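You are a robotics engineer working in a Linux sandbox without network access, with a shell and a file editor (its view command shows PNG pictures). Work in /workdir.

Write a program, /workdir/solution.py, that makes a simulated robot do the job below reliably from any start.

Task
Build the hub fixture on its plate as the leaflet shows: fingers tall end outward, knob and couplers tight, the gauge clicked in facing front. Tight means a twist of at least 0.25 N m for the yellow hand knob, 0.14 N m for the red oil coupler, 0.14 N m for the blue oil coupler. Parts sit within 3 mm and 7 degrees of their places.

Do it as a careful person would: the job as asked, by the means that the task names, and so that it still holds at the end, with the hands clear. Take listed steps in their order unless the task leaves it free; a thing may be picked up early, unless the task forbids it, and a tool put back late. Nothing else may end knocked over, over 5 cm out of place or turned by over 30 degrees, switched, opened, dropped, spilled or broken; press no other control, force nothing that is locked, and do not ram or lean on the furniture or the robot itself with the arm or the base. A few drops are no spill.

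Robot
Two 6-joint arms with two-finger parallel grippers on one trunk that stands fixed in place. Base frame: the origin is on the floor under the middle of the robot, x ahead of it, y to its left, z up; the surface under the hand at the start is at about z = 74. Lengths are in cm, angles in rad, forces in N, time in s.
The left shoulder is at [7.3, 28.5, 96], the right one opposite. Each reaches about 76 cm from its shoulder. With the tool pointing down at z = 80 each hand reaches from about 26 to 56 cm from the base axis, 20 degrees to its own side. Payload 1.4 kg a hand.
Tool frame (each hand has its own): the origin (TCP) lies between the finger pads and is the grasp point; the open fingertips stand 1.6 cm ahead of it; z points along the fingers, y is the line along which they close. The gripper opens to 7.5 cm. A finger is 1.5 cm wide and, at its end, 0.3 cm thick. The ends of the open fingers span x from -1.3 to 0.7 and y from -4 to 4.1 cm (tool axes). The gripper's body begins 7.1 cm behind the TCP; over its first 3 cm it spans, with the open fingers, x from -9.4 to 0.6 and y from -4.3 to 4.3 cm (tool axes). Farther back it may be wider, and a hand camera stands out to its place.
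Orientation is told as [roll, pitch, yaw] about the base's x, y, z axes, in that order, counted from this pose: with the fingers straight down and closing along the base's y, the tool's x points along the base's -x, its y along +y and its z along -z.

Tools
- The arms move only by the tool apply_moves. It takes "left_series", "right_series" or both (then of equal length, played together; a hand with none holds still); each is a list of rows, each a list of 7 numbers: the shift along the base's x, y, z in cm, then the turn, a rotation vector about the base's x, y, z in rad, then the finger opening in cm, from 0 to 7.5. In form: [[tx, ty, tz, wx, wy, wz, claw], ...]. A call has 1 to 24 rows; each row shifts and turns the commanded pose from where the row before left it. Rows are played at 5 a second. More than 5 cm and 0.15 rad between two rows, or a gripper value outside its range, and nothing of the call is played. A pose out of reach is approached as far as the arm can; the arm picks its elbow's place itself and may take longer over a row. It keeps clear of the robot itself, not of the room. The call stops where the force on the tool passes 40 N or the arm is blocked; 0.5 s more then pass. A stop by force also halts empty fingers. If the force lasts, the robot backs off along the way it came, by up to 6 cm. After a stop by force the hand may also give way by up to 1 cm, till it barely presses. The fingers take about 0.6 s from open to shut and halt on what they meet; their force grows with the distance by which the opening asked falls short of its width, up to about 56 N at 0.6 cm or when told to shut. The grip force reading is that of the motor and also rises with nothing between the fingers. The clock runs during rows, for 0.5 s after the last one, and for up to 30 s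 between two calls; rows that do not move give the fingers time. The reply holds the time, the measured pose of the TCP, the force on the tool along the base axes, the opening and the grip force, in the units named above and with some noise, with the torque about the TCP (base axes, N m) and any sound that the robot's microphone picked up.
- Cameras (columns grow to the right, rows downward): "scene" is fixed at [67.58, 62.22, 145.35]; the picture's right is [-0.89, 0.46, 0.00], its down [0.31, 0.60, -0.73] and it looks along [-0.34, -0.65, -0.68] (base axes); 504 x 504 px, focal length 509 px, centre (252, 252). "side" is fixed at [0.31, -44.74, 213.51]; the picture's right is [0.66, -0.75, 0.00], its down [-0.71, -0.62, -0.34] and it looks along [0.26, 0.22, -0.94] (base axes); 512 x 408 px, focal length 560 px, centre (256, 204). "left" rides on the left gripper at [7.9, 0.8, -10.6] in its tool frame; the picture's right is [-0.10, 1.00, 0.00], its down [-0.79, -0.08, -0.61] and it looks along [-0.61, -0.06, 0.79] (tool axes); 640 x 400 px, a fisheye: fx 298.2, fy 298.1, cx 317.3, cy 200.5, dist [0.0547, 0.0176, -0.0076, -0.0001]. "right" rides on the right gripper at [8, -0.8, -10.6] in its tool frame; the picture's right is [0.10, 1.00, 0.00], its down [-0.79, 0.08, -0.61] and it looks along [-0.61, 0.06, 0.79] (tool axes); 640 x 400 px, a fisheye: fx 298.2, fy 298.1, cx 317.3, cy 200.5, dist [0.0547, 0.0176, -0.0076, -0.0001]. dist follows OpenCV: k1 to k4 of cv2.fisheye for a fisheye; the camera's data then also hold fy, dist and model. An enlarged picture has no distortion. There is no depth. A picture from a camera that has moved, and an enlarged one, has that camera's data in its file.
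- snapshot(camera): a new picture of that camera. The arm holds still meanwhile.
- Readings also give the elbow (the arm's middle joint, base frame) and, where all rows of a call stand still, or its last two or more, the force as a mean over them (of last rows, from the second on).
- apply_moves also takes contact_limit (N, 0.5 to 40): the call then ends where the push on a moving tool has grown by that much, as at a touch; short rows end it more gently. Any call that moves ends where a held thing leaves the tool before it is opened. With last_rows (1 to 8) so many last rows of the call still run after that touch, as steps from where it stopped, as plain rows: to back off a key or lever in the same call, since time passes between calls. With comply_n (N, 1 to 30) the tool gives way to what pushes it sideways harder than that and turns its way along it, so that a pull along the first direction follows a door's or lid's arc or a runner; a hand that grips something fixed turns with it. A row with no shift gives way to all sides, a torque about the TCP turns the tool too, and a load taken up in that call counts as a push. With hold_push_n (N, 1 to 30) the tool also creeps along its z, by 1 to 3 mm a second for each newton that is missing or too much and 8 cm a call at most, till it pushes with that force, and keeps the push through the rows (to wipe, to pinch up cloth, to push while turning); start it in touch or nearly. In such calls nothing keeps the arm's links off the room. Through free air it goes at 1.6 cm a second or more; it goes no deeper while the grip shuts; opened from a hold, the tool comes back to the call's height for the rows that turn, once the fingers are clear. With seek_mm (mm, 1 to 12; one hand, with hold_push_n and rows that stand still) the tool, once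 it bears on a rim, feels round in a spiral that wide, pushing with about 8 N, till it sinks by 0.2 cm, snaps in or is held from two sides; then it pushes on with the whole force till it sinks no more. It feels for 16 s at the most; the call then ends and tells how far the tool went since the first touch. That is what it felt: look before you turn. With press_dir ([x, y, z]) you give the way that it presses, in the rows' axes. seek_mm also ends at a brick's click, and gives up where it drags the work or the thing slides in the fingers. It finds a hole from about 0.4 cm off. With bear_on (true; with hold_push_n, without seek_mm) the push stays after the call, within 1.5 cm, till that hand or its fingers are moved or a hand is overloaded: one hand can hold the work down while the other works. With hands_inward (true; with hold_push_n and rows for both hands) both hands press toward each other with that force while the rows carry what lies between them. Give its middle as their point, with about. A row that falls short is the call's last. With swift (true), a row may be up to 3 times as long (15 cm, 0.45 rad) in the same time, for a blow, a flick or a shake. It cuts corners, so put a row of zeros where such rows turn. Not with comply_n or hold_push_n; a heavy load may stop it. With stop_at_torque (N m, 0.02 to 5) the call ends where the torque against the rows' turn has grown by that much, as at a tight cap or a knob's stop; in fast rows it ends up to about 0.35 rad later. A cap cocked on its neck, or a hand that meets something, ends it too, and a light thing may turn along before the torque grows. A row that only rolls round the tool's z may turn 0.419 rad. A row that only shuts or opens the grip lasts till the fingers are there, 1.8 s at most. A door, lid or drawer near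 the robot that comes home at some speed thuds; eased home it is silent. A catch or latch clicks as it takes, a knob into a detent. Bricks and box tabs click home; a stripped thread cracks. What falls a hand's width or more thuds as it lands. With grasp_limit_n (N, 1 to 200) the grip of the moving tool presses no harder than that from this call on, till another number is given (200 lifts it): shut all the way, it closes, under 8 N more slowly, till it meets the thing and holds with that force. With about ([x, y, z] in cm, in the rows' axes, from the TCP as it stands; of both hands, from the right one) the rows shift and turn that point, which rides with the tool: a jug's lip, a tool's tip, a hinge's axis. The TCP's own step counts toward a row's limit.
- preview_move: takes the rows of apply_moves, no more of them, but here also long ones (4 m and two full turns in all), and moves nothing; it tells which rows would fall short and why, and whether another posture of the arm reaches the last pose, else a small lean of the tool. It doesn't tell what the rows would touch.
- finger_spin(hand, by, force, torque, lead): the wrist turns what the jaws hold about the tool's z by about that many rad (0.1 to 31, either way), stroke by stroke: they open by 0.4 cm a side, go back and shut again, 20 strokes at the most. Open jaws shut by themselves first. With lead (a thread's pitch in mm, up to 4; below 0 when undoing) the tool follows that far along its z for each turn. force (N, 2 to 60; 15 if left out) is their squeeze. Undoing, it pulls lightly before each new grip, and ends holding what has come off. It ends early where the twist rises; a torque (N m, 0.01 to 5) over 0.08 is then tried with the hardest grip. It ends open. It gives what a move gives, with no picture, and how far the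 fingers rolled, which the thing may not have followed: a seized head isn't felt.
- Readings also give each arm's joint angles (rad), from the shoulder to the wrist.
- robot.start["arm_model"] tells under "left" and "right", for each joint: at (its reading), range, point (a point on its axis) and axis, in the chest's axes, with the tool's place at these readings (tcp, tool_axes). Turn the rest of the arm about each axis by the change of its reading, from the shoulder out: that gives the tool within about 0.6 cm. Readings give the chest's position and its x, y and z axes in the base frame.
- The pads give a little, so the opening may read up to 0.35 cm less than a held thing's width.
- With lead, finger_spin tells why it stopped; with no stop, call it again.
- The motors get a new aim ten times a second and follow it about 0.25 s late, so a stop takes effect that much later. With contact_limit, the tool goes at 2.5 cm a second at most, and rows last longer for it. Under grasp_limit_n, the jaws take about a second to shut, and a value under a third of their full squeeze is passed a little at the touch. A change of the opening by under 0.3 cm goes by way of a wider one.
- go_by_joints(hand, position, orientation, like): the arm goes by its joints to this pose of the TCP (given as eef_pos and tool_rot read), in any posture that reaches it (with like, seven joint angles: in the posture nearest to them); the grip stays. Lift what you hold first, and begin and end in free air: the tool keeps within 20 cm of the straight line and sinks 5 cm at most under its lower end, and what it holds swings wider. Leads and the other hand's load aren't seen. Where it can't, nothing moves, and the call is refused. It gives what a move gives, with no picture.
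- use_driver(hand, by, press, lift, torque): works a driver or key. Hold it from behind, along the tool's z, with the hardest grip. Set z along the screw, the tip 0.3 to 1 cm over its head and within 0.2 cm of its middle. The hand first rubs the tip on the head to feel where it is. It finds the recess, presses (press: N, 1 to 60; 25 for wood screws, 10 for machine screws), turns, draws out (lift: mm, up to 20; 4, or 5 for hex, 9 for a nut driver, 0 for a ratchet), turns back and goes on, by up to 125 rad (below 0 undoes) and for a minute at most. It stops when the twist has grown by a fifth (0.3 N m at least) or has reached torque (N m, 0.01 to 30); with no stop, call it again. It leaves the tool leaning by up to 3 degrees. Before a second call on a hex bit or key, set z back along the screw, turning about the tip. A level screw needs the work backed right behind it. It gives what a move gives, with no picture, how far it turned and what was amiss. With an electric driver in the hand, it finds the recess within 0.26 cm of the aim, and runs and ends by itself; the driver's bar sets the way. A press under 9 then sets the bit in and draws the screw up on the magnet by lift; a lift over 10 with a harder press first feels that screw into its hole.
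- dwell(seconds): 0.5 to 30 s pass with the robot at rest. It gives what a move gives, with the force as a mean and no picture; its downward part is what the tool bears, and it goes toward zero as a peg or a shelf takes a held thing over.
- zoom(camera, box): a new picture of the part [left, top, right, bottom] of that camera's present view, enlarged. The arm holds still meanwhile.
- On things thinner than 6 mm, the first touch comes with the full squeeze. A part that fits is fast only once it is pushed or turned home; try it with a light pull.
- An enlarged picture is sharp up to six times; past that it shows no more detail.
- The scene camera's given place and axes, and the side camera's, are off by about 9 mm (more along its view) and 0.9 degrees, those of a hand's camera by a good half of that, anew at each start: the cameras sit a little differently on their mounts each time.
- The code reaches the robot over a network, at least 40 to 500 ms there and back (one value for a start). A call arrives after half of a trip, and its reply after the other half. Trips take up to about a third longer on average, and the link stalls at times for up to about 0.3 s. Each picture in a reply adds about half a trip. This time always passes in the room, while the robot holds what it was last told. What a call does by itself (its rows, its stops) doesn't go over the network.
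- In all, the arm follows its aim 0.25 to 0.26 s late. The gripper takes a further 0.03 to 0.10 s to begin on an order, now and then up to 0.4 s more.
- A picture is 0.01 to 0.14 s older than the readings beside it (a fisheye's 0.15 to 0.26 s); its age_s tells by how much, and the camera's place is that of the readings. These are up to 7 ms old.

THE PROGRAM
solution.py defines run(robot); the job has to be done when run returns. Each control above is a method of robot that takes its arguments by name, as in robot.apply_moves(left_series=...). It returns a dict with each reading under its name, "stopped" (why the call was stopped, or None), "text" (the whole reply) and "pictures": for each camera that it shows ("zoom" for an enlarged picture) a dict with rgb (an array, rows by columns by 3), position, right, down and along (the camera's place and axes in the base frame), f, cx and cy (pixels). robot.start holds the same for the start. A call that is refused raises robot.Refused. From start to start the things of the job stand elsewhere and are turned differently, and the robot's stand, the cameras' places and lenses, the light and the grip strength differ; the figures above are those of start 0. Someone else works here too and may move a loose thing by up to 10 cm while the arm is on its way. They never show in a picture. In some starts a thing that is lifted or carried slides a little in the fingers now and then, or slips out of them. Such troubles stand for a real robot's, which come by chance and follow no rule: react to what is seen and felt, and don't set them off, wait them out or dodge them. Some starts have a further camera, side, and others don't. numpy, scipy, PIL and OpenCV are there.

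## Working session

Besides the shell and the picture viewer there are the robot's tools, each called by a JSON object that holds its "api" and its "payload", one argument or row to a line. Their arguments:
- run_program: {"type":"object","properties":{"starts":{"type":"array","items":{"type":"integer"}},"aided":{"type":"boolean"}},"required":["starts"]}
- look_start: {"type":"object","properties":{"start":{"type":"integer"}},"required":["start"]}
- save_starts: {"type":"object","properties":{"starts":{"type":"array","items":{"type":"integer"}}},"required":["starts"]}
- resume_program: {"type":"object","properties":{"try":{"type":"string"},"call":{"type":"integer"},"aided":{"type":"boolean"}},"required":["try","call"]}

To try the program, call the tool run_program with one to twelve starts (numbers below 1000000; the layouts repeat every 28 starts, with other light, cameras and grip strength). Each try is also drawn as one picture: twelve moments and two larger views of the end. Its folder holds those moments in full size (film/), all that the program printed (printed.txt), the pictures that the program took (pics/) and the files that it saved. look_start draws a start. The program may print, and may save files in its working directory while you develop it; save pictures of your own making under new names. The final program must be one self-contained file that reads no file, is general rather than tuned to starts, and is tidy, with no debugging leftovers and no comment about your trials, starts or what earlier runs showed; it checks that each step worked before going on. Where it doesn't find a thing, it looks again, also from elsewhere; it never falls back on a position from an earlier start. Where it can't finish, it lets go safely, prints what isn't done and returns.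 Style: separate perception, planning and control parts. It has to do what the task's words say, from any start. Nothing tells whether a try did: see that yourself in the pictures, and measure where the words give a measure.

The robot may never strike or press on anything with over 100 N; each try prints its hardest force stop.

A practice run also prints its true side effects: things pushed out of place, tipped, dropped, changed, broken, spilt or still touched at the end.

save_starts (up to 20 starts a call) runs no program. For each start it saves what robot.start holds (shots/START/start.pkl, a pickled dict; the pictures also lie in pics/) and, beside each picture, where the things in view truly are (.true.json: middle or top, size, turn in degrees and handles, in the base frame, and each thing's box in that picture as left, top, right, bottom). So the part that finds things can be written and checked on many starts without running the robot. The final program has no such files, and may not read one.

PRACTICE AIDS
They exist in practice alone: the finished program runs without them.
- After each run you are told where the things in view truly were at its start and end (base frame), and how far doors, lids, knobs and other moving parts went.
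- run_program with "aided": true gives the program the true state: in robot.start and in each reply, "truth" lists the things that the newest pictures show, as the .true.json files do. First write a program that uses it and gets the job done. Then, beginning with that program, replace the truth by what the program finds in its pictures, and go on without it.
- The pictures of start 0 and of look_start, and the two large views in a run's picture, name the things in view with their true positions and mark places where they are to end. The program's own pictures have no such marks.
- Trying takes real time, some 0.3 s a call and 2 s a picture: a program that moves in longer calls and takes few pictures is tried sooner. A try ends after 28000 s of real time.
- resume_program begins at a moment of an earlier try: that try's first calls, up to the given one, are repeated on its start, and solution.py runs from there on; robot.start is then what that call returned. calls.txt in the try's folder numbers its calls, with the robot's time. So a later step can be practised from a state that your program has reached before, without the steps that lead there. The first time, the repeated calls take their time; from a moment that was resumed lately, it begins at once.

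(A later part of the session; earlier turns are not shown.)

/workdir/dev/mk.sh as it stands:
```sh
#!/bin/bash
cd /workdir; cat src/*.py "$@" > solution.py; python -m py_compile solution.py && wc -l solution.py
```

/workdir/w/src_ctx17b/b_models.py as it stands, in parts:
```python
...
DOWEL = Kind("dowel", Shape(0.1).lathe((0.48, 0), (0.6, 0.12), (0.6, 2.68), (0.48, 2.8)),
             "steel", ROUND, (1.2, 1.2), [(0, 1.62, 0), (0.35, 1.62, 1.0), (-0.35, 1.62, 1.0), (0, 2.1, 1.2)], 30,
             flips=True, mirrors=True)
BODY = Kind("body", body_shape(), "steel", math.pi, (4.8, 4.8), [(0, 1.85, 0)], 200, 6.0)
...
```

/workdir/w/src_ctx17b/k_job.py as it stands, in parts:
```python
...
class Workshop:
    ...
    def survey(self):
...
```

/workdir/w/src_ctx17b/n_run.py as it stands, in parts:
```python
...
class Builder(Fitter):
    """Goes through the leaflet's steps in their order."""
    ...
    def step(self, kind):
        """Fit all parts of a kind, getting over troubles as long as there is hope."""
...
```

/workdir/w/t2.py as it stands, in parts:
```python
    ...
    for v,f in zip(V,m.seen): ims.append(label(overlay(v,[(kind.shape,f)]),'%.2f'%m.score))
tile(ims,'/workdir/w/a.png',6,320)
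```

View /workdir/runs/058_start191/film.png

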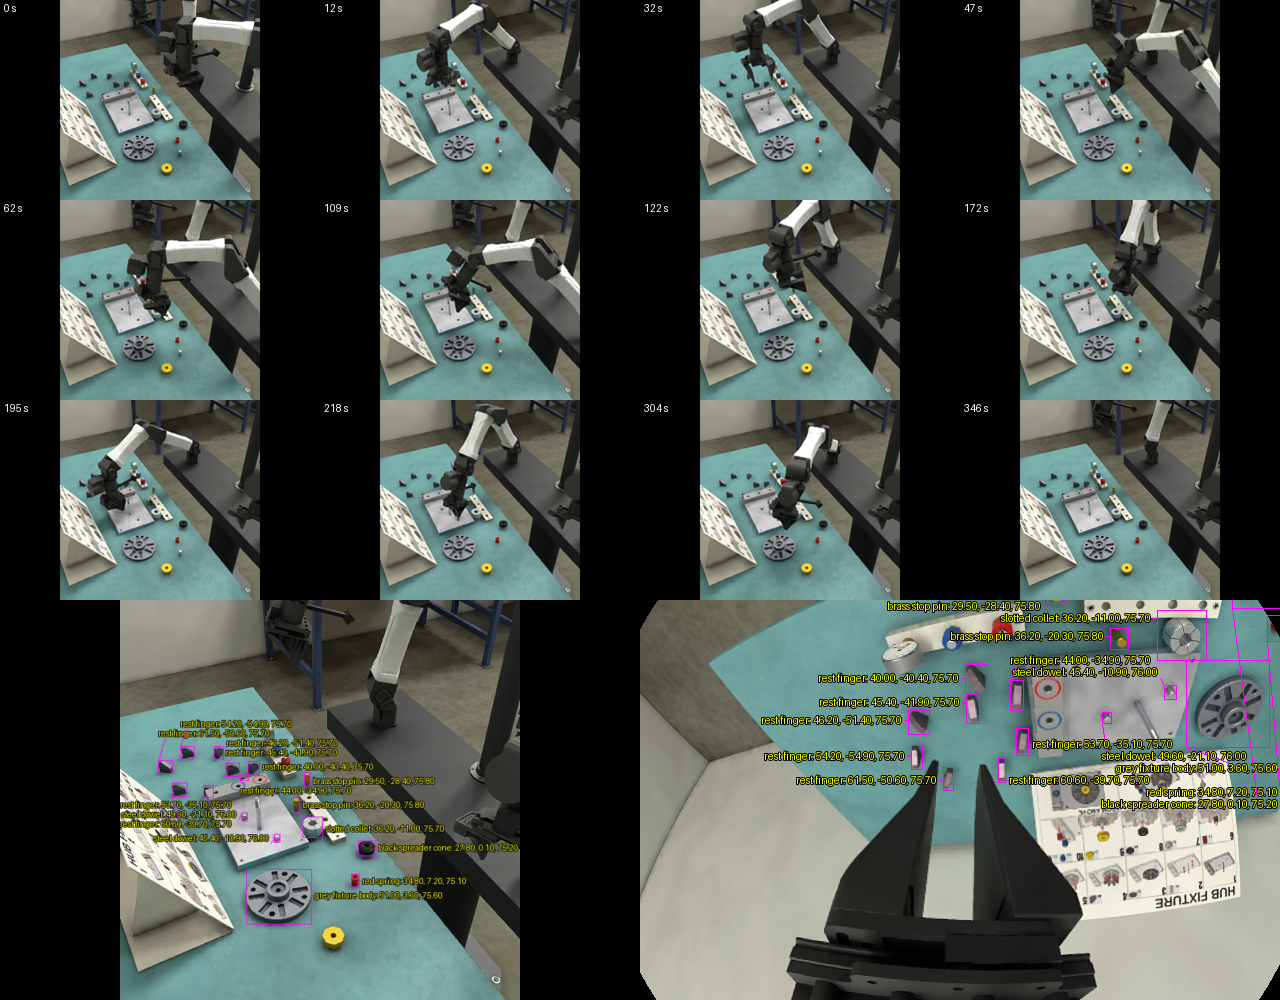

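```bash
cd /workdir && cat src/g_planning.py | grep -v '^\s*$'; sed -n 1,43p src/h_grasps.py | grep -v '^\s*$';  sed -n 62,199p src/h_grasps.py | grep -v '^\s*$'; sed -n 214,300p src/h_grasps.py | grep -v '^\s*$'
```

```text
# =============================================================================
# Planning: postures, routes and viewpoints
# =============================================================================
CAMERA_TILT = 37.6 * DEG
SELF_MARGIN = 0.8
PARKED = np.array([-0.35, -0.25, 1.7, 1.35, 1.57, 0.0])
def tool_pose(position, yaw, tilt=0.0):
    """Fingers down, their back toward yaw, their tips swung that way by tilt."""
    return pose(position, about_z(yaw) @ about_y(-tilt) @ TOOL_DOWN)
def posture_room(scene, linkage, joints, gap, load=None, skip=(), enough=2.0):
    """The room that is left around the arm, the hand and its load (points in the tool frame).
    The robot also keeps a margin to its own stand, and goes by its readings for that.
    """
    tool = linkage.tool(joints)
    points, wanted = hand_skin(round(gap * 2 + 0.49) / 2)
    room = scene.room((tool[:3, :3] @ points.T + tool[:3, 3:]).T, wanted, skip, enough)
    if tool[0, 3] < STAND_EDGE + 18:
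        told = linkage.told_pose(joints)
        room = STAND.room(told[:3, :3] @ points.T + told[:3, 3:], np.full(len(points), SELF_MARGIN), room)
    if load is not None:
        room = scene.room(carry(tool, load), np.zeros(len(load)), skip, room)
    limbs = linkage.limbs(joints)
    return scene.room(limbs, np.full(len(limbs), 5.0), skip, room)
def joint_line(start, end, step=0.1):
    return list(np.linspace(start, end, 1 + max(1, math.ceil(np.abs(end - start).max() / step)))[1:])
def plan_route(scene, linkage, start, goal, gap, load=None, skip=()):
    """A joint path that rises as far as it must to keep clear of everything; else the one with most room."""
    def raised(joints, height):
        tool = linkage.tool(joints)
        inward = unit((linkage.shoulder - tool[:3, 3]) * (1, 1, 0))
        for share in (0, 0.2, 0.4, 0.7):
            higher = linkage.joints(shifted(tool, height * (UP + share * inward)))
            if linkage.margin(higher) > 0.03:
                return higher
        return np.clip(joints - (0, height / 50, 0, 0, 0, 0), JOINT_LOW, JOINT_HIGH)
    def room(joints):
        return posture_room(scene, linkage, joints, gap, load, skip, 2.5)
    wanted, best = min(2.5, room(start), room(goal)) - 0.2, (-np.inf, None)
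    for height in (0, 4, 8, 13, 19):
        corners = [start, raised(start, height), raised(goal, height), goal] if height else [start, goal]
        path = sum((joint_line(*leg) for leg in zip(corners, corners[1:])), [])
        least = min(room(joints) for before, after in zip([start] + path, path)
                    for joints in ((before + after) / 2, after))
        if least >= wanted:
            return path
        best = max(best, (least, path), key=lambda entry: entry[0])
    return best[1]
def plan_view(scene, linkage, target, distance, elevation, swing, gap=OPEN, skip=()):
    """Joints for a clear look at the target, from about this elevation and this far off the arm's heading."""
    heading = math.atan2(*(target - linkage.shoulder)[1::-1])
    choices = itertools.product(np.arange(-12, 13) * 15 * DEG, np.arange(35, 106, 10) * DEG, (1.0, 1.25, 0.85))
    for turn_by, rise, scale in sorted(choices, key=lambda choice: abs(choice[0] - swing)
                                       + 2.5 * abs(choice[1] - elevation) + 2 * abs(choice[2] - 1)):
        azimuth = heading + turn_by
        eye = target + scale * distance * about_z(azimuth) @ (-math.cos(rise), 0, math.sin(rise))
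        tool = tool_pose((0, 0, 0), azimuth, math.pi / 2 - rise - CAMERA_TILT + 20 * DEG)
        tool = shifted(tool, eye - carry(tool, linkage.mount[:3, 3]))
        joints = linkage.joints(tool)
        if (linkage.margin(joints) > 0.08 and joints[2] > linkage.straightest and tool[2, 3] > TABLE_Z + 10
                and np.linalg.norm((tool[:3, 3] - linkage.shoulder)[:2]) > 20
                and not scene.hidden(eye, target[None], skip)[0]
                and posture_room(scene, linkage, joints, gap, enough=2.5) >= 2.5):
            return joints
    return None
# =============================================================================
# Planning: how to hold a part on its way
# =============================================================================
PAD = np.array([(0.5, 0, 1.8), (0.1, 0, 1.8), (-1.3, 0, 0.84), (-3.05, 0, -1.13), (0.55, 0, -1.13)])
TILTS = np.array([-38, -34, -28, -20, -10, 0, 8, 16, 24, 29, 32, 35, 38, 42, 46, 50, 55, 61]) * DEG
HOVER = 5.5
SHORT_END = (0, 0.72, 2.5)
EARLY = 0.4
Grip = collections.namedtuple("Grip", "tool across cost")
Hold = collections.namedtuple("Hold", "arm grip site frame opening cost")
Move = collections.namedtuple("Move", "cost take leave")
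Drag = collections.namedtuple("Drag", "arm tool way")
NO_MOVE = Move(np.inf, None, None)
def by_cost(entry):
    return entry.cost
def pad_on(point, yaw, tilt):
    """The tool pose at which the lower end of the pads has the height of the point and lies around it."""
    frame = tool_pose((0, 0, 0), 0, tilt)
    x, _, z = carry(frame, PAD).T
    level = z.min() + 0.6
    crossings = [x[a] + (x[b] - x[a]) * (level - z[a]) / (z[b] - z[a])
                 for a, b in zip(range(5), (1, 2, 3, 4, 0)) if (z[a] < level) != (z[b] < level)]
    return upright(*point, yaw) @ shifted(frame, (-np.mean(crossings), 0, -z.min()))
def stands(frame):
    return frame[2, 2] > 0.9
def standing_grips(kind):
    """The ways to take a part that stands, as tool poses in the part's own frame."""
    step = {ROUND: FULL, FULL: 90 * DEG, math.pi: 15 * DEG}.get(kind.period, kind.period)
    for index, yaw in enumerate(np.arange(0, kind.period or 1, step)):
        across = index % 2 if kind.period == FULL else 0
        purchases = [SHORT_END] if kind is FINGER and across else kind.purchases
        for (x, z, cost), tilt in itertools.product(purchases, TILTS):
            yield Grip(pad_on((x, 0, z), yaw, tilt), across, cost)
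def grips(kind, frame):
    return standing_grips(kind) if stands(frame) else fallen_grips(kind, frame)
def posture_cost(linkage, tool, least=0.04):
    """How ill a pose suits the arm; infinite if a joint comes nearer to its end than the least margin."""
    joints = linkage.joints(tool)
    margin = linkage.margin(joints)
    if margin < least:
        return np.inf
    stretch = 3 * max(0, 1.0 - joints[2]) + 10 * max(0, linkage.straightest - joints[2])
    return 4 * max(0, 0.25 - margin) + stretch + 0.15 * abs(joints[5]) + 0.3 * abs(joints[4] - 1.57)
class Site:
    """A place where a part is taken or left, with the poses that will do there and what each costs.
    A finger may be taken a little askew. Light parts may be let go early, to slide the last bit into their seats.
    A bold hand may seem to brush its neighbours, and may tip a slim part sideways as it takes it.
    """
    def __init__(self, scene, kind, frame, part=None, seat=False, bold=False):
        self.scene, self.kind, self.frame, self.part, self.seat = scene, kind, frame, part, seat
        self.leeway = (0.15 if seat else 0.3) if bold else 0.03
        self.rise, self.care = (max(4, RIMS[kind][0] + 2.5), 1.0) if seat else (max(HOVER, scene.spitted(frame)), 0.3)
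        self.skip = [part] + [other for other in scene.loose(kind)
                              if not part and np.linalg.norm((other.frame - frame)[:3, 3]) < 2.5]
        self.screwed = seat and kind in TIGHT
        step = 15 * DEG if self.screwed else kind.period or 15 * DEG
        spins = np.arange(0, FULL, step) if abs(frame[2, 2]) > 0.9 else [0]
        self.variants = [(frame @ upright(0, 0, 0, spin), 0.0) for spin in spins]
        if kind.flips and not stands(frame):
            self.variants.append((frame @ pose(2 * kind.middle, about_y(math.pi)), 0.0))
        if seat and not self.screwed and kind not in (BODY, GAUGE):
            self.variants += [(shifted(variant, EARLY * UP), 0.7) for variant, _ in self.variants]
        if kind is FINGER and seat:
            self.variants += [(frame @ pose(max(EARLY, 0.045 * abs(roll)) * UP, about_x(roll * DEG)),
                               0.6 + 0.25 * abs(roll)) for roll in (-3, 3, -6, 6, -9, 9, -12, 12, -15, 15)]
        elif kind is FINGER and part and stands(frame):
            self.variants = [(frame @ pose(0.01 * abs(roll) * UP, about_z(yaw * DEG) @ about_x(roll * DEG)),
                              0.07 * abs(yaw) + 0.2 * abs(roll))
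                             for yaw, roll in itertools.product((0, -10, 10, -20, 20), (0, -6, 6))]
        if bold and part and stands(frame) and kind.widths[0] < 2:
            pivot = 0.75 * kind.height * UP
            self.variants += [(variant @ turned(pose(0.01 * abs(roll) * UP), about_x(roll * DEG), pivot),
                               cost + 0.1 * abs(roll)) for variant, cost in self.variants if cost < 1
                              for roll in (-12, 12, -22, 22)]
    def way(self, tool):
        """The hand's way off the site for each cm of height: out from under the stand, within the pads' plane."""
        out = np.array([np.clip(STAND_EDGE + self.kind.radius + 4 - self.frame[0, 3], 0, 6) / self.rise, 0, 0])
        return UP + (out - (out @ tool[:3, 1]) * tool[:3, 1]) * (1, 1, 0)
    def hold(self, arm, grip, limit=np.inf):
        """The best way for this arm to stand here with this grip, if there is one that costs less than the limit."""
        ranked, best, width = [], None, self.kind.widths[grip.across]
        points, wanted = hand_skin(round(width + 0.5))
        for frame, cost in self.variants:
            tool = frame @ grip.tool
            tilt = math.acos(min(1.0, -tool[2, 2]))
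            cost += grip.cost + self.care * (0.8 * tilt + 3 * max(0, tilt - 0.6))
            cost += self.part.distrust(grip, tool) if self.part and cost < limit else 0
            if (tilt < (0.8 if self.screwed else 1.16) and cost < limit
                    and (points @ tool[2, :3] - wanted).min() + tool[2, 3] > TABLE_Z - 0.1):
                ranked.append((cost + posture_cost(arm.linkage, tool), frame, tool))
        for cost, frame, tool in sorted(ranked, key=lambda entry: entry[0]):
            if cost >= limit:
                break
            cost += 0.3 * posture_cost(arm.linkage, shifted(tool, self.rise * self.way(tool)), 0.0)
            cost += self.turning_cost(arm.linkage, tool, width) if self.screwed else 0
            for spare in (1.8, 1.1, 0.6) if self.part else (0.7,):
                opening = min(OPEN, width + spare)
                room = self.room(arm.linkage, tool, opening) if cost < limit else -1
                if room > -self.leeway and not self.part:
                    room = posture_room(self.scene, arm.linkage, arm.linkage.joints(tool), width, skip=self.skip,
                                        enough=room)
                total = cost + 4 * (0.25 - room) + bool(self.part) * 0.7 * (1.8 - spare)
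                if room > -self.leeway and total < limit:
                    best, limit = Hold(arm, grip, self, frame, opening, total), total
                if room >= 0.25:
                    break
        return best
    def turning_cost(self, linkage, tool, width):
        """How ill it suits the arm to swing to and fro about the part's axis."""
        cost = 0
        for angle in (-30 * DEG, 30 * DEG):
            swung = turned(tool, about_z(angle), self.frame[:3, 3])
            cost += 0.4 * posture_cost(linkage, swung)
            if cost < np.inf and posture_room(self.scene, linkage, linkage.joints(swung), width + 1.7,
                                              skip=self.skip, enough=0.1) < 0:
                return np.inf
        return cost
    def holds(self, arms):
        """The good holds here, the best first."""
        holds, limit = [], np.inf
        for grip, arm in itertools.product(sorted(grips(self.kind, self.frame), key=by_cost), arms):
            hold = self.hold(arm, grip, limit)
            if hold:
                holds.append(hold)
                limit = min(limit, hold.cost + (3.5 if stands(self.frame) else 6))
        return sorted(holds, key=by_cost)
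    def room(self, linkage, tool, opening):
        """The room that the hand has on its way down to this pose."""
        room, way = 0.25, self.way(tool)
        for height in (0, 1.2, 2.5, 4, 5.5, 8, 10, 12):
            if height <= self.rise and room > -self.leeway:
                room = posture_room(self.scene, linkage, linkage.joints(shifted(tool, height * way)), opening,
                                    skip=self.skip, enough=room)
        return room
def best_pair(holds, site, limit=np.inf):
    """The cheapest move that joins one of the holds with the same grip at another site."""
    best = NO_MOVE
    for hold in holds:
        other = site.hold(hold.arm, hold.grip, limit - hold.cost)
        if other:
            limit = hold.cost + other.cost
            best = Move(limit, hold, other) if hold.site.part else Move(limit, other, hold)
    return best
def free_spots(scene, part):
    """Places on the table, well away from everything, where the part could stand for a while."""
    grid = np.stack(np.meshgrid(np.arange(-20, 12, 2.0), np.arange(-56, 46, 2.0)), axis=-1).reshape(-1, 2)
    spots = carry(scene.plate, np.c_[grid, np.full(len(grid), -PLATE_THICKNESS)])
    room = np.full(len(spots), 9.0)
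    for thing in scene.things([part]):
        room = np.minimum(room, np.linalg.norm(np.maximum(0, np.maximum(thing.low - spots, spots - thing.high))[:, :2],
                                               axis=1))
    room -= part.kind.radius
    usable = (room > 1.3) & scene.on_table(spots, part.kind.radius + 2.5)
    return spots[usable], room[usable]
def plan_relay(takes, leaves, limit):
    """A move to a spot on the table from which a standing part can go on well; its cost is that of both moves."""
    best, part = NO_MOVE, takes[0].site.part
    scene, kind = takes[0].site.scene, part.kind
    for first, second in itertools.product(*({hold.arm.side: hold.arm for hold in holds}.values()
                                             for holds in (takes, leaves))):
        fetch, bring = ([hold for hold in holds if hold.arm is arm][:5]
                        for holds, arm in ((takes, first), (leaves, second)))
        for spot in handy_spots(scene, part, (first, second), leaves[0].frame[:3, 3], 3):
            for yaw in np.arange(0, kind.period if kind.period > 1 else 0.1, 30 * DEG):
                frame = upright(*spot, yaw) @ kind.tipped(0, 0)
                down, up = (Site(scene, kind, frame, part=taken) for taken in (None, part))
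                down.variants, up.variants = [[entry for entry in down.variants if not entry[1]]] * 2
                move = best_pair(fetch, down, limit - bring[0].cost)
                cost = move.cost + best_pair(bring, up, limit - move.cost).cost if move.take else np.inf
                if cost < limit:
                    best, limit = move._replace(cost=cost), cost
    return best
def landings(scene, part, arm, across):
    """Sites on the table where a part, tipped about the pads' line, may be let go to settle, the most upright first.
    One that is to lie is turned so that the arm can tip it far the next time.
    """
    kind, sites = part.kind, []
    for spot in handy_spots(scene, part, [arm], part.middle, 2):
        heading = math.atan2(*(spot - arm.linkage.shoulder)[1::-1])
        for _, degrees, back, forth in (basin for basin in kind.basins if basin[0] == across):
            yaws = heading + (np.array([90, 270]) - 90 * across if degrees else np.arange(0, 360, 30)) * DEG
            for share in (0, -0.3, 0.3, -0.6, 0.6):
                off = share * (forth if share > 0 else -back)
                if back + 3 <= off <= forth - 3:
                    tipped = kind.tipped(across, degrees + off)
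                    site = Site(scene, kind, pose(spot) @ tipped)
                    site.variants = [(upright(*spot, yaw) @ tipped, 2 * abs(share) + abs(degrees) / 20) for yaw in yaws]
                    site.skip.append(part)
                    sites.append(site)
    return sorted(sites, key=lambda site: site.variants[0][1])
def plan_righting(takes, limit):
    """A move that leaves a fallen part on the table upright, or else handier than it is."""
    best, source = NO_MOVE, takes[0].site
    for (_, across), arm in {(hold.arm.side, hold.grip.across): hold.arm for hold in takes}.items():
        holds = [hold for hold in takes if hold.arm is arm and hold.grip.across == across]
        for site in landings(source.scene, source.part, arm, across):
            move = best_pair(holds, site, limit)
            best, limit = (move, move.cost) if move.take else (best, limit)
    return best
def plan_move(arms, parts, target, bold):
    """The best move of one of the parts to the target, or to the table first if that serves better."""
    sources = [Site(target.scene, part.kind, part.frame, part=part, bold=bold) for part in parts]
    leaves, best = target.holds(arms), NO_MOVE
    for source in sources:
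        best = min(best, best_pair(leaves, source, best.cost) if stands(source.frame) else NO_MOVE, key=by_cost)
    for source in sorted(sources, key=lambda source: not stands(source.frame)) if leaves else ():
        if best.cost < leaves[0].cost + (1.5 if best.take and best.leave.site.seat else 2.5):
            break
        takes = source.holds(arms)
        if takes and stands(source.frame):
            best = min(best, plan_relay(takes, leaves, best.cost - 0.8), key=by_cost)
        elif takes and not best.take:
            best = plan_righting(takes, np.inf)
            best = min(best, best_pair(takes, target, best.cost + leaves[0].cost - 1), key=by_cost)
    return best
def plan_rescue(arms, scene, part):
    """A move to a handier spot for a part that the grown fixture would hem in, or else no move."""
    def best_holds(scene, bold):
        return Site(scene, part.kind, part.frame, part=part, bold=bold).holds(arms)
    if (not stands(part.frame) or np.linalg.norm((part.frame - scene.plate)[:2, 3]) > 17
            or best_holds(scene.grown(part.kind), False)):
        return NO_MOVE
    takes = best_holds(scene, False) or best_holds(scene, True)
    leaves = Site(scene, part.kind, scene.open_seats(part.kind)[-1], seat=True).holds(arms)
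    return plan_relay(takes, leaves, np.inf) if takes and leaves else NO_MOVE
def drag_ways(arms, scene, part, spots):
    """The level shifts that a part is free to make, first those that end in the open, handy and away from the spots."""
    kind, ways = part.kind, []
    core = carry(part.frame, kind.balance + 0.75 * (kind.skin - kind.balance)) + 0.2 * UP
```

```bash
cd /workdir && ls runs/058_start191/pics | tail -44 | tr '\n' ' '; tail -32 runs/058_start191/calls.txt | tr '\n' ';'; cat > dev/mont.py <<'EOF'
# mont.py cols size files...: montage -> w/a.png
import sys,cv2,numpy as np,os
cols,size=int(sys.argv[1]),int(sys.argv[2]);ims=[]
for f in sys.argv[3:]:
    im=cv2.imread(f);s=size/max(im.shape[:2]);im=cv2.resize(im,None,fx=s,fy=s,interpolation=cv2.INTER_AREA)
    c=np.zeros((size,size,3),np.uint8);c[:im.shape[0],:im.shape[1]]=im[:size,:size];cv2.putText(c,os.path.basename(f)[:-4],(3,14),0,0.5,(0,255,255),1);ims.append(c)
while len(ims)%cols: ims.append(0*ims[0])
cv2.imwrite('/workdir/w/a.png',np.vstack([np.hstack(ims[i:i+cols]) for i in range(0,len(ims),cols)]))
EOF
python dev/mont.py 5 300 $(ls runs/058_start191/pics/*.png | tail -20)
```

```text
119_zoom.json 119_zoom.png 123_zoom.json 123_zoom.png 131_zoom.json 131_zoom.png 133_zoom.json 133_zoom.png 139_zoom.json 139_zoom.png 142_zoom.json 142_zoom.png 150_zoom.json 150_zoom.png 154_right.json 154_right.png 155_zoom.json 155_zoom.png 157_zoom.json 157_zoom.png 159_zoom.json 159_zoom.png 161_zoom.json 161_zoom.png 165_right.json 165_right.png 166_zoom.json 166_zoom.png 168_zoom.json 168_zoom.png 170_zoom.json 170_zoom.png 172_zoom.json 172_zoom.png 176_right.json 176_right.png 177_zoom.json 177_zoom.png 179_zoom.json 179_zoom.png 181_zoom.json 181_zoom.png 183_zoom.json 183_zoom.png 130 228.6 s apply_moves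;131 231.6 s apply_moves;132 231.7 s snapshot;133 231.9 s zoom;134 234.4 s apply_moves;135 234.6 s zoom;136 237.2 s apply_moves;137 237.4 s zoom;138 241.7 s apply_moves;139 241.8 s zoom;140 266.1 s apply_moves;141 267.7 s apply_moves;142 267.8 s snapshot;143 267.9 s zoom;144 270.6 s apply_moves;145 270.7 s zoom;146 273.4 s apply_moves;147 273.5 s zoom;148 277.8 s apply_moves;149 277.9 s zoom;150 304.2 s apply_moves;151 305.7 s apply_moves;152 305.8 s snapshot;153 305.9 s zoom;154 308.8 s apply_moves;155 308.9 s zoom;156 311.6 s apply_moves;157 311.7 s zoom;158 316.0 s apply_moves;159 316.1 s zoom;160 344.9 s apply_moves;161 346.0 s apply_moves;
```

View /workdir/w/a.png

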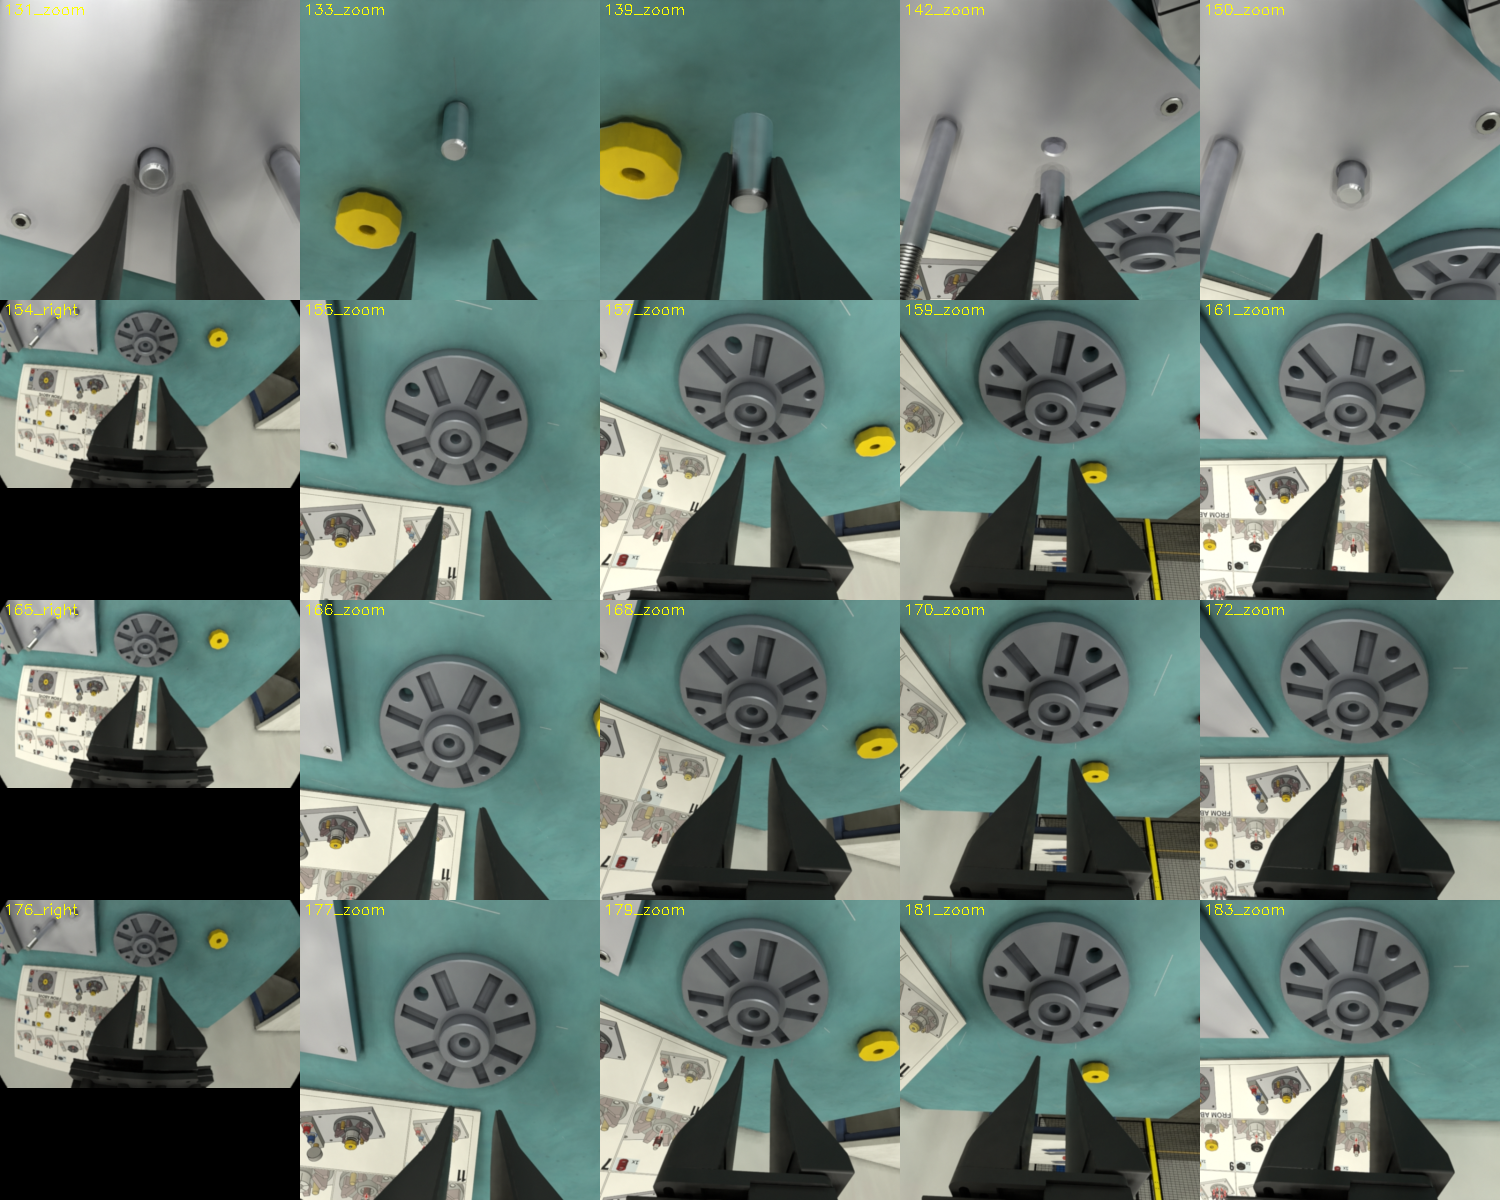

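View /workdir/runs/058_start192/film.png

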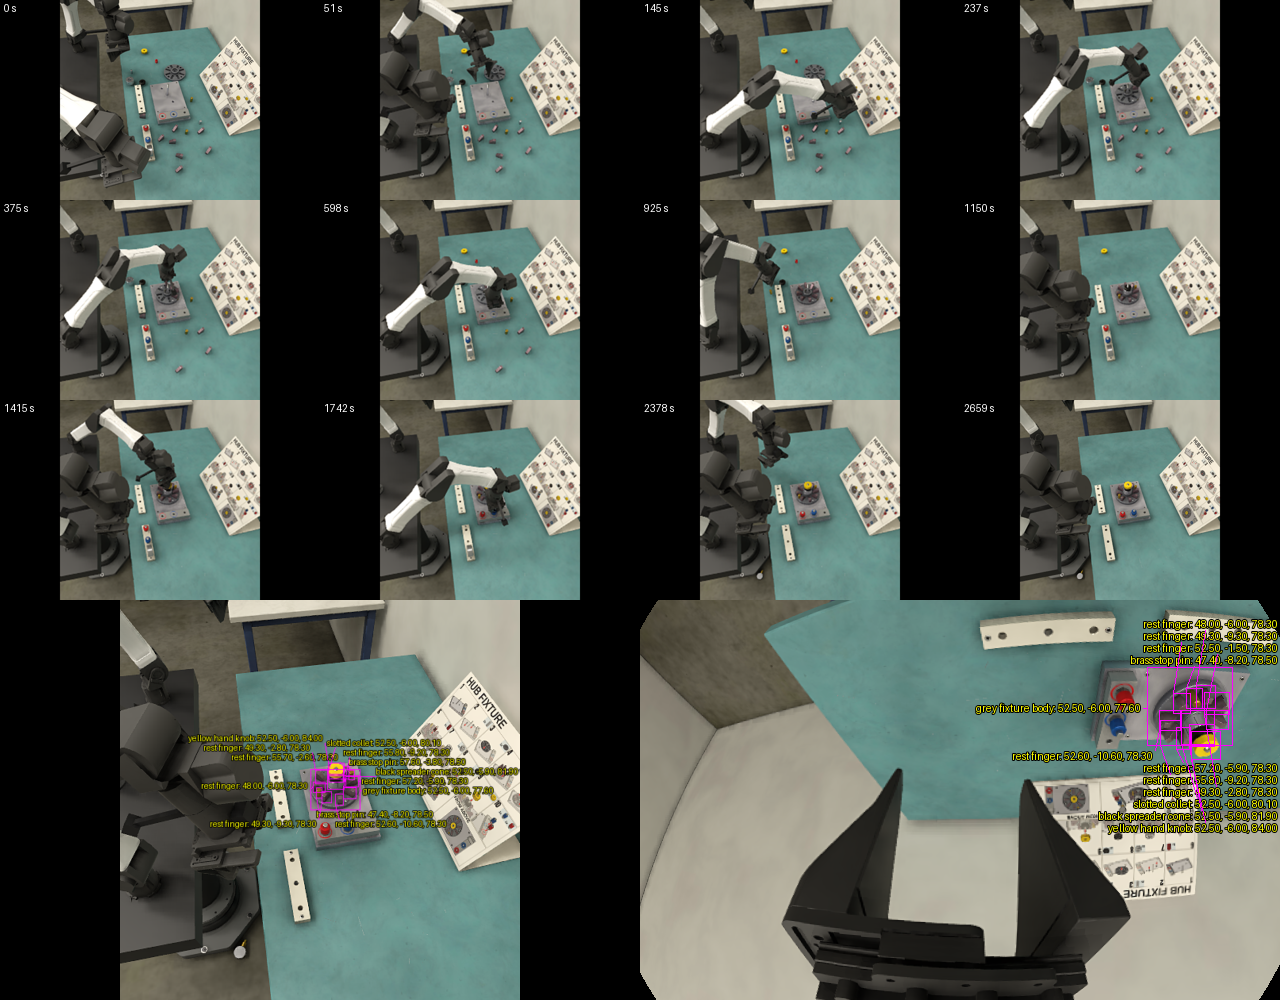

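```bash
cd /workdir && cat > dev/bodyonly.py <<'EOF'
def _build(self):
    self.survey()
    for kind in (DOWEL, BODY):
        self.step(kind)
Builder.build=_build
PATIENCE=2
EOF
dev/mk.sh dev/hooks.py dev/bodyonly.py; python - <<'EOF'
import glob,json,os
L=[l.split() for l in open('/workdir/runs/058_start192/calls.txt')]
pics=sorted(glob.glob('/workdir/runs/058_start192/pics/*.png'),key=lambda f:int(os.path.basename(f).split('_')[0]))
pc=[l for l in L if l[3] in('zoom','snapshot')]
print(len(pics),len(pc))
pics=pics[-len(pc):]
for l,p in zip(pc,pics):
    if 1600<float(l[1])<1760: print(l,os.path.basename(p),json.load(open(p[:-3]+'json')).get('position'))
EOF
```

```text
2989 solution.py
691 687
['940', '1679.5', 's', 'zoom'] 1003_zoom.png [40.11, -17.82, 98.32]
['942', '1684.0', 's', 'zoom'] 1005_zoom.png [30.67, -39.53, 92.39]
['947', '1691.5', 's', 'zoom'] 1010_zoom.png [30.25, -39.55, 92.35]
['950', '1697.6', 's', 'zoom'] 1013_zoom.png [42.69, -23.92, 92.06]
```

{"api": "run_program", "payload": {
  "starts": [191],
  "aided": true
}}

```text
start 191: the program ran to its end; ended at 198 s after 139 calls; force stops 0; side effects: none; picture: runs/059_start191/film.png
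truly, at the start (base frame, cm): steel dowel middle [37.4, 14.1, 75.4], turned 57.0 degrees; brass stop pin middle [36.2, -20.3, 75.8], turned -102.0 degrees; steel dowel middle [27.1, -15.2, 75.4], turned -171.0 degrees; brass stop pin middle [29.5, -28.4, 75.8], turned -78.0 degrees; grey fixture body middle [51.0, 3.6, 75.6], turned 31.0 degrees; rest finger middle [44.0, -34.9, 75.7], turned -16.0 degrees; rest finger middle [40.0, -40.4, 75.7], turned 33.0 degrees; rest finger middle [45.4, -41.9, 75.7], turned 3.0 degrees; rest finger middle [46.2, -51.4, 75.7], turned 44.0 degrees; rest finger middle [53.7, -35.1, 75.7], turned -20.0 degrees; rest finger middle [60.6, -39.7, 75.7], turned -11.0 degrees; rest finger middle [61.5, -50.6, 75.7], turned -33.0 degrees; rest finger middle [54.2, -54.9, 75.7], turned -7.0 degrees; red spring middle [34.8, 7.2, 75.1], turned -109.0 degrees; slotted collet middle [36.2, -11.0, 75.7], turned 24.0 degrees; black spreader cone middle [27.8, 0.1, 75.2], turned -17.0 degrees
truly, at the end (base frame, cm): steel dowel middle [45.4, -10.9, 76.0], turned 27.0 degrees; brass stop pin middle [36.2, -20.3, 75.8], turned -102.0 degrees; steel dowel middle [49.6, -21.1, 76.0], turned 175.0 degrees; brass stop pin middle [29.5, -28.4, 75.8], turned -78.0 degrees; grey fixture body middle [47.5, -16.0, 77.6], turned 90.0 degrees; rest finger middle [44.0, -34.9, 75.7], turned -16.0 degrees; rest finger middle [40.0, -40.4, 75.7], turned 33.0 degrees; rest finger middle [45.4, -41.9, 75.7], turned 3.0 degrees; rest finger middle [46.2, -51.4, 75.7], turned 44.0 degrees; rest finger middle [53.7, -35.1, 75.7], turned -20.0 degrees; rest finger middle [60.6, -39.7, 75.7], turned -11.0 degrees; rest finger middle [61.5, -50.6, 75.7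], turned -33.0 degrees; rest finger middle [54.2, -54.9, 75.7], turned -7.0 degrees; red spring middle [34.8, 7.2, 75.1], turned -109.0 degrees; slotted collet middle [36.2, -11.0, 75.7], turned 24.0 degrees; black spreader cone middle [27.8, 0.1, 75.2], turned -17.0 degrees
not done: 8 x finger, 2 x pin, 1 x spring, 1 x collet, 1 x cone, 1 x knob, 1 x red coupler, 1 x blue coupler, 1 x gauge
```

```bash
cd /workdir && grep -n "plan\|leaflet\|holes\|checkpoint" runs/059_start191/log.txt | cut -c1-200; cat dev/lib.py | head -40; ls runs/059_start191; sed -n 1,74p src/e_scene.py | grep -v '^\s*$'; sed -n 82,121p src/e_scene.py | grep -v '^\s*$'; grep -n "def find_leaflet" -A42 src/f_finding.py
```

```text
5:[44] leaflet 0.73494786 [16.   1.5] 2.00
6:[49] holes [1.367, -1.2, -1.2, 1.033]
9:[82] checkpoint  cpu 12.54 MB 143 13:53:52
10:[82] == plan dowel 0.58 right 3.00 tilt 0.00 0 up 0.00 roll 0.00 direct [ 27.091 -15.006  74.   ] 0.04
21:[99] checkpoint  cpu 16.09 MB 143 13:54:36
22:[99] == plan dowel 1.04 right 3.00 tilt 24.00 0 up 0.00 roll 0.00 direct [37.222 14.465 74.   ] 0.10
33:[116] checkpoint  cpu 18.81 MB 143 13:55:17
34:[116] == plan body 0.95 right 6.60 tilt 24.00 0 up 0.00 roll 0.00 direct [51.164  3.985 74.   ] 0.25
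35:[118] holes [1.005, -0.9, -0.9, 0.795]
36:[118] holes [1.011, -0.9, -0.9, 0.789]
37:[118] holes [0.0, 0.0, 0.0, 0.0]
import glob,os,sys,pickle,json,time
exec(''.join(open(f).read() for f in sorted(glob.glob('/workdir/src/*.py'))+['/workdir/dev/hooks.py']))
def load_pic(path):
    p=json.load(open(path+'.json'));p['rgb']=cv2.imread(path+'.png')[...,::-1];return p
def overlay(view,items,scale=1,others=(),img=None):
    im=cv2.resize(view.rgb[...,::-1],None,fx=scale,fy=scale,interpolation=cv2.INTER_CUBIC) if img is None else img
    for k,(shape,frame) in enumerate(items):
        _,px,_,_=seen_edges(view,shape,inverse(view.frame)@frame,others)
        for p in (px+0.5)*scale-0.5: cv2.circle(im,(int(round(p[0]*16)),int(round(p[1]*16))),12,[(0,255,0),(0,0,255),(255,0,255),(0,255,255)][k%4],-1,cv2.LINE_AA,4)
    return im
def tile(ims,out,cols=3,size=None):
    if size: ims=[cv2.resize(a,None,fx=size/max(a.shape[:2]),fy=size/max(a.shape[:2]),interpolation=cv2.INTER_AREA) for a in ims]
    h=max(a.shape[0] for a in ims);w=max(a.shape[1] for a in ims)
    ims=[cv2.copyMakeBorder(a,0,h-a.shape[0],0,w-a.shape[1],0) for a in ims]
    while len(ims)%cols: ims.append(np.zeros_like(ims[0]))
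    cv2.imwrite(out,np.vstack([np.hstack(ims[k:k+cols]) for k in range(0,len(ims),cols)]))
def label(im,t): cv2.putText(im,str(t),(4,16),0,0.5,(0,255,255),1);return im
def load_log(path):
    d=pickle.load(open(path,'rb'));Ls={}
    for k,x in d['links'].items(): L=Linkage.__new__(Linkage);L.__dict__.update(x);Ls[k]=L
    V=[]
    for t,x in d['views']:
        x.pop('tone',None);v=View.__new__(View);v.__dict__.update(x);v.linkage=Ls[v.side];v.locate();v.tag=t;v.forget();V.append(v)
    d['V']=V;d['L']=Ls;return d
def last_state(run):
    return restore(max(glob.glob(f'/workdir/runs/{run}/state_*.pkl'),key=lambda p:int(p.split('_')[-1][:-4])))
def pic_view(run,num,w,side=None):
    f=glob.glob(f'/workdir/runs/{run}/pics/{num:03d}_*.png')[0][:-4];p=load_pic(f);v=View(p)
    arms=[a for a in w.arms if side in (None,a.side)]
    if f.split('_')[-1] in ('left','right'): arms=[a for a in w.arms if a.side==f.split('_')[-1]]
    a=max(arms,key=lambda a:-np.abs(a.linkage.told_pose(a.linkage.told_joints(v.given@inverse(a.linkage.told_mount)))@a.linkage.told_mount-v.given).max()+0.01*a.linkage.margin(a.linkage.told_joints(v.given@inverse(a.linkage.told_mount))))
    v.linkage=a.linkage;v.joints=a.linkage.told_joints(v.given@inverse(a.linkage.told_mount));v.table_hues=table_hues(v,a.table_hues);v.locate();return v

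def raw_view(run,num,b=None):
    d=pickle.load(open(glob.glob(f'/workdir/runs/{run}*')[0]+f'/n/{num:03d}.pkl','rb'));v=View.__new__(View);v.__dict__.update(d);v.rgb=cv2.imdecode(d['jpg'],1);v.forget()
    b=b or state_before(run,d['call']);v.linkage=b.arms[0 if d['side']>0 else 1].linkage;v.linkage.adopt(d['errors']);v.locate();v.b=b;return v
def state_before(run,call):
    fs=sorted(glob.glob(glob.glob(f'/workdir/runs/{run}*')[0]+'/state_*.pkl'),key=lambda p:int(p.split('_')[-1][:-4]))
    return restore(([f for f in fs if int(f.split('_')[-1][:-4])<call] or fs[:1])[-1])
def note_at(run,call,tag):
calls.txt
film
film.png
log.txt
n
pics
printed.txt
solution.py
state_116.pkl
state_82.pkl
state_99.pkl
# =============================================================================
# The scene as far as it is known
# =============================================================================
class Thing:
    """A shape at its place in the room.
    A part also has a kind and a history: whether it has just been confirmed from above, the grips that have failed
    on it, the tool poses that did not get round it, and the spots where it was put down.
    """
    def __init__(self, shape, frame, kind=None):
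        self.shape, self.kind, self.fitted, self.confirmed = shape, kind, False, False
        self.failed, self.blocked, self.landings = [], [], []
        self.move(frame)
    def distrust(self, grip, tool):
        """What it costs to try again something like that which has failed."""
        return (0.8 * sum(np.abs(failed - grip.tool).max() < 0.3 for failed in self.failed)
                + 1.0 * sum(abs(blocked[:3, 1] @ tool[:3, 1]) > 0.85 and np.linalg.norm((blocked - tool)[:3, 3]) < 4
                            for blocked in self.blocked))
    def move(self, frame):
        corners = carry(frame, self.shape.corners)
        self.frame, self.back, self.low, self.high = frame, inverse(frame), corners.min(axis=0), corners.max(axis=0)
    @property
    def middle(self):
        return (self.low + self.high) / 2
class Scene:
    def __init__(self):
        self.fixed, self.parts = {"stand": Thing(STAND, np.eye(4))}, []
    @property
    def plate(self):
        return self.fixed["plate"].frame
    def set_plate(self, frame):
        """Put the plate at this pose, and the things around it where they belong on the bench."""
        self.fixed["plate"] = Thing(PLATE, frame)
        for name, (shape, x, y) in BENCH_PLAN.items():
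            self.fixed[name] = Thing(shape, frame @ pose((x, y, -PLATE_THICKNESS)))
    def things(self, skip=()):
        return [thing for thing in [*self.fixed.values(), *self.parts] if thing not in skip]
    def assembly(self, frame):
        """The plate and the fitted parts as one shape in this frame, and the things that do not belong to it."""
        shape, members = Shape(1.0), [self.fixed["plate"]] + [part for part in self.parts if part.fitted]
        for member in members:
            shape.add(member.shape, inverse(frame) @ member.frame)
        return shape, self.outlines(members + [self.fixed["stand"]])
    def grown(self, last):
        """The fixed things, and the fixture as it will be when the last part of this kind is due."""
        scene, kinds = Scene(), list(SEATS)
        scene.fixed = self.fixed
        scene.parts = [Thing(kind.shape, seat) for kind in kinds[:kinds.index(last) + 1]
                       for seat in self.plate @ SEATS[kind]][:-1]
        return scene
    def open_seats(self, kind):
        taken = [part.frame[:3, 3] for part in self.parts if part.kind is kind and part.fitted]
        return [seat for seat in self.plate @ SEATS[kind]
                if all(np.linalg.norm(seat[:3, 3] - place) > 1 for place in taken)]
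    def seat_below(self, kind, frame):
        """The open seat over which a part in this pose stands, if there is one."""
        return next((seat for seat in self.open_seats(kind) if np.linalg.norm((seat - frame)[:2, 3]) < 1.5), None)
    def level_at(self, view, pixel):
        """The height of the flat surface on which a part rests that shows at this pixel."""
        return TABLE_Z
    def spitted(self, frame):
        """How far a part in this pose must rise to come well off the stud; zero if it is not on it."""
        x, y, z = carry(inverse(self.plate), frame[:3, 3])
        return STUD_HEIGHT + 1.5 - z if math.hypot(x, y) < 1.5 else 0.0
    def rack_seat(self, name):
        return self.fixed["rack"].frame @ pose((0, RACK_SEATS[name], RACK_HEIGHT))
    def loose(self, kind):
        return [part for part in self.parts if part.kind is kind and not part.fitted]
    def room(self, points, wanted, skip=(), enough=2.0):
        """The least distance from the points to anything, less what each wants; at most enough."""
        columns, things = np.ascontiguousarray(points.T), self.things(skip)
        low, high = (columns - wanted).min(axis=1), (columns + wanted).max(axis=1)
        room = min(enough, low[2] - TABLE_Z)
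        lows, highs = np.array([thing.low for thing in things]), np.array([thing.high for thing in things])
        for thing in itertools.compress(things, np.maximum(lows - high, low - highs).max(axis=1) < room):
            near = outside_box(columns, thing.low, thing.high) < wanted + room
            if near.any():
                room = thing.shape.room(thing.back[:3, :3] @ columns[:, near] + thing.back[:3, 3:], wanted[near], room)
        return room
    def outlines(self, skip=()):
        return [(thing.shape, thing.frame) for thing in self.things(skip)]
    def on_table(self, points, margin):
        local = carry(inverse(self.plate), points)[..., :2]
        return ((local > TABLE_SPAN[0] + margin) & (local < TABLE_SPAN[1] - margin)).all(axis=-1)
    def screens(self, view, point, skip=(), width=3.0):
        """The things that may stand between a camera and what lies within width of a point."""
        eye = view.frame[:3, 3]
        line = np.linspace(point, eye, 25)
        return [(thing.shape, thing.frame) for thing in self.things([*skip, self.fixed["stand"]])
                if np.maximum(thing.low - line, line - thing.high).max(axis=1).min() < width]
    def admit(self, match, perched=False):
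311:def find_leaflet(views, scene):
312-    """The leaflet's pose, from where behind the plate no view shows bare table."""
313-    step = 0.5
314-    grid = np.stack(np.meshgrid(np.arange(0, 50, step), np.arange(-60, 60, step), indexing="ij"), axis=-1)
315-    points = carry(scene.plate, np.dstack([grid, np.full(grid.shape[:2], -PLATE_THICKNESS)]))
316-    bare = np.zeros(grid.shape[:2], np.float32)
317-    for view in views:
318-        pixels = view.project(points)
319-        near = view.inside(pixels) & (np.linalg.norm(points - view.frame[:3, 3], axis=2) < 60)
320-        bare += near * view.sample(view.paint("table"), pixels)
321-        view.forget()
322-    bare, best = np.minimum(bare / 2, 1), (-np.inf, None)
323-    rim = np.array([(0, y, -1, 0) for y in range(-20, 21)]
324-                   + [(x, 20.5 * sign, 0, sign) for x in range(1, 14) for sign in (1, -1)])
325-    spots = grid[16:60, 60:180].reshape(-1, 2)
326-    for yaw in np.arange(-24, 25, 2) * DEG:
327-        inner, outer = ((spots[:, None] + (rim[:, :2] + side * rim[:, 2:]) @ about_z(yaw)[:2, :2].T - grid[0, 0]) / step
328-                        for side in (-0.8, 0.8))
329-        scores = (View.sample(bare, outer[..., ::-1]) - View.sample(bare, inner[..., ::-1])).mean(axis=1)
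330-        best = max(best, (scores.max(), upright(*spots[scores.argmax()], -PLATE_THICKNESS, yaw)),
331-                   key=lambda entry: entry[0])
332-    log("leaflet", best[0], best[1][:2, 3], yaw_of(best[1]) / DEG)  #D
333-    return scene.plate @ best[1] if best[0] > 0.4 else None
334-
335-
```

```bash
cd /workdir && sed -n 938,960p runs/058_start192/calls.txt | tr '\n' ';'; python dev/mont.py 4 380 $(ls runs/058_start192/pics/*.png | awk -F/ '{split($4,a,"_"); if (a[1]+0>=1003 && a[1]+0<=1026) print}' | sort -V | head -8)
```

```text
938 1677.5 s apply_moves;939 1679.4 s apply_moves;940 1679.5 s zoom;941 1683.9 s apply_moves;942 1684.0 s zoom;943 1685.6 s apply_moves;944 1688.3 s apply_moves;945 1689.7 s apply_moves;946 1691.5 s apply_moves;947 1691.5 s zoom;948 1695.4 s apply_moves;949 1697.6 s apply_moves;950 1697.6 s zoom;951 1700.2 s apply_moves;952 1701.5 s apply_moves;953 1702.7 s apply_moves;954 1703.8 s apply_moves;955 1706.5 s apply_moves;956 1707.5 s apply_moves;957 1708.5 s apply_moves;958 1709.9 s apply_moves;959 1714.7 s apply_moves;960 1716.0 s apply_moves;
```

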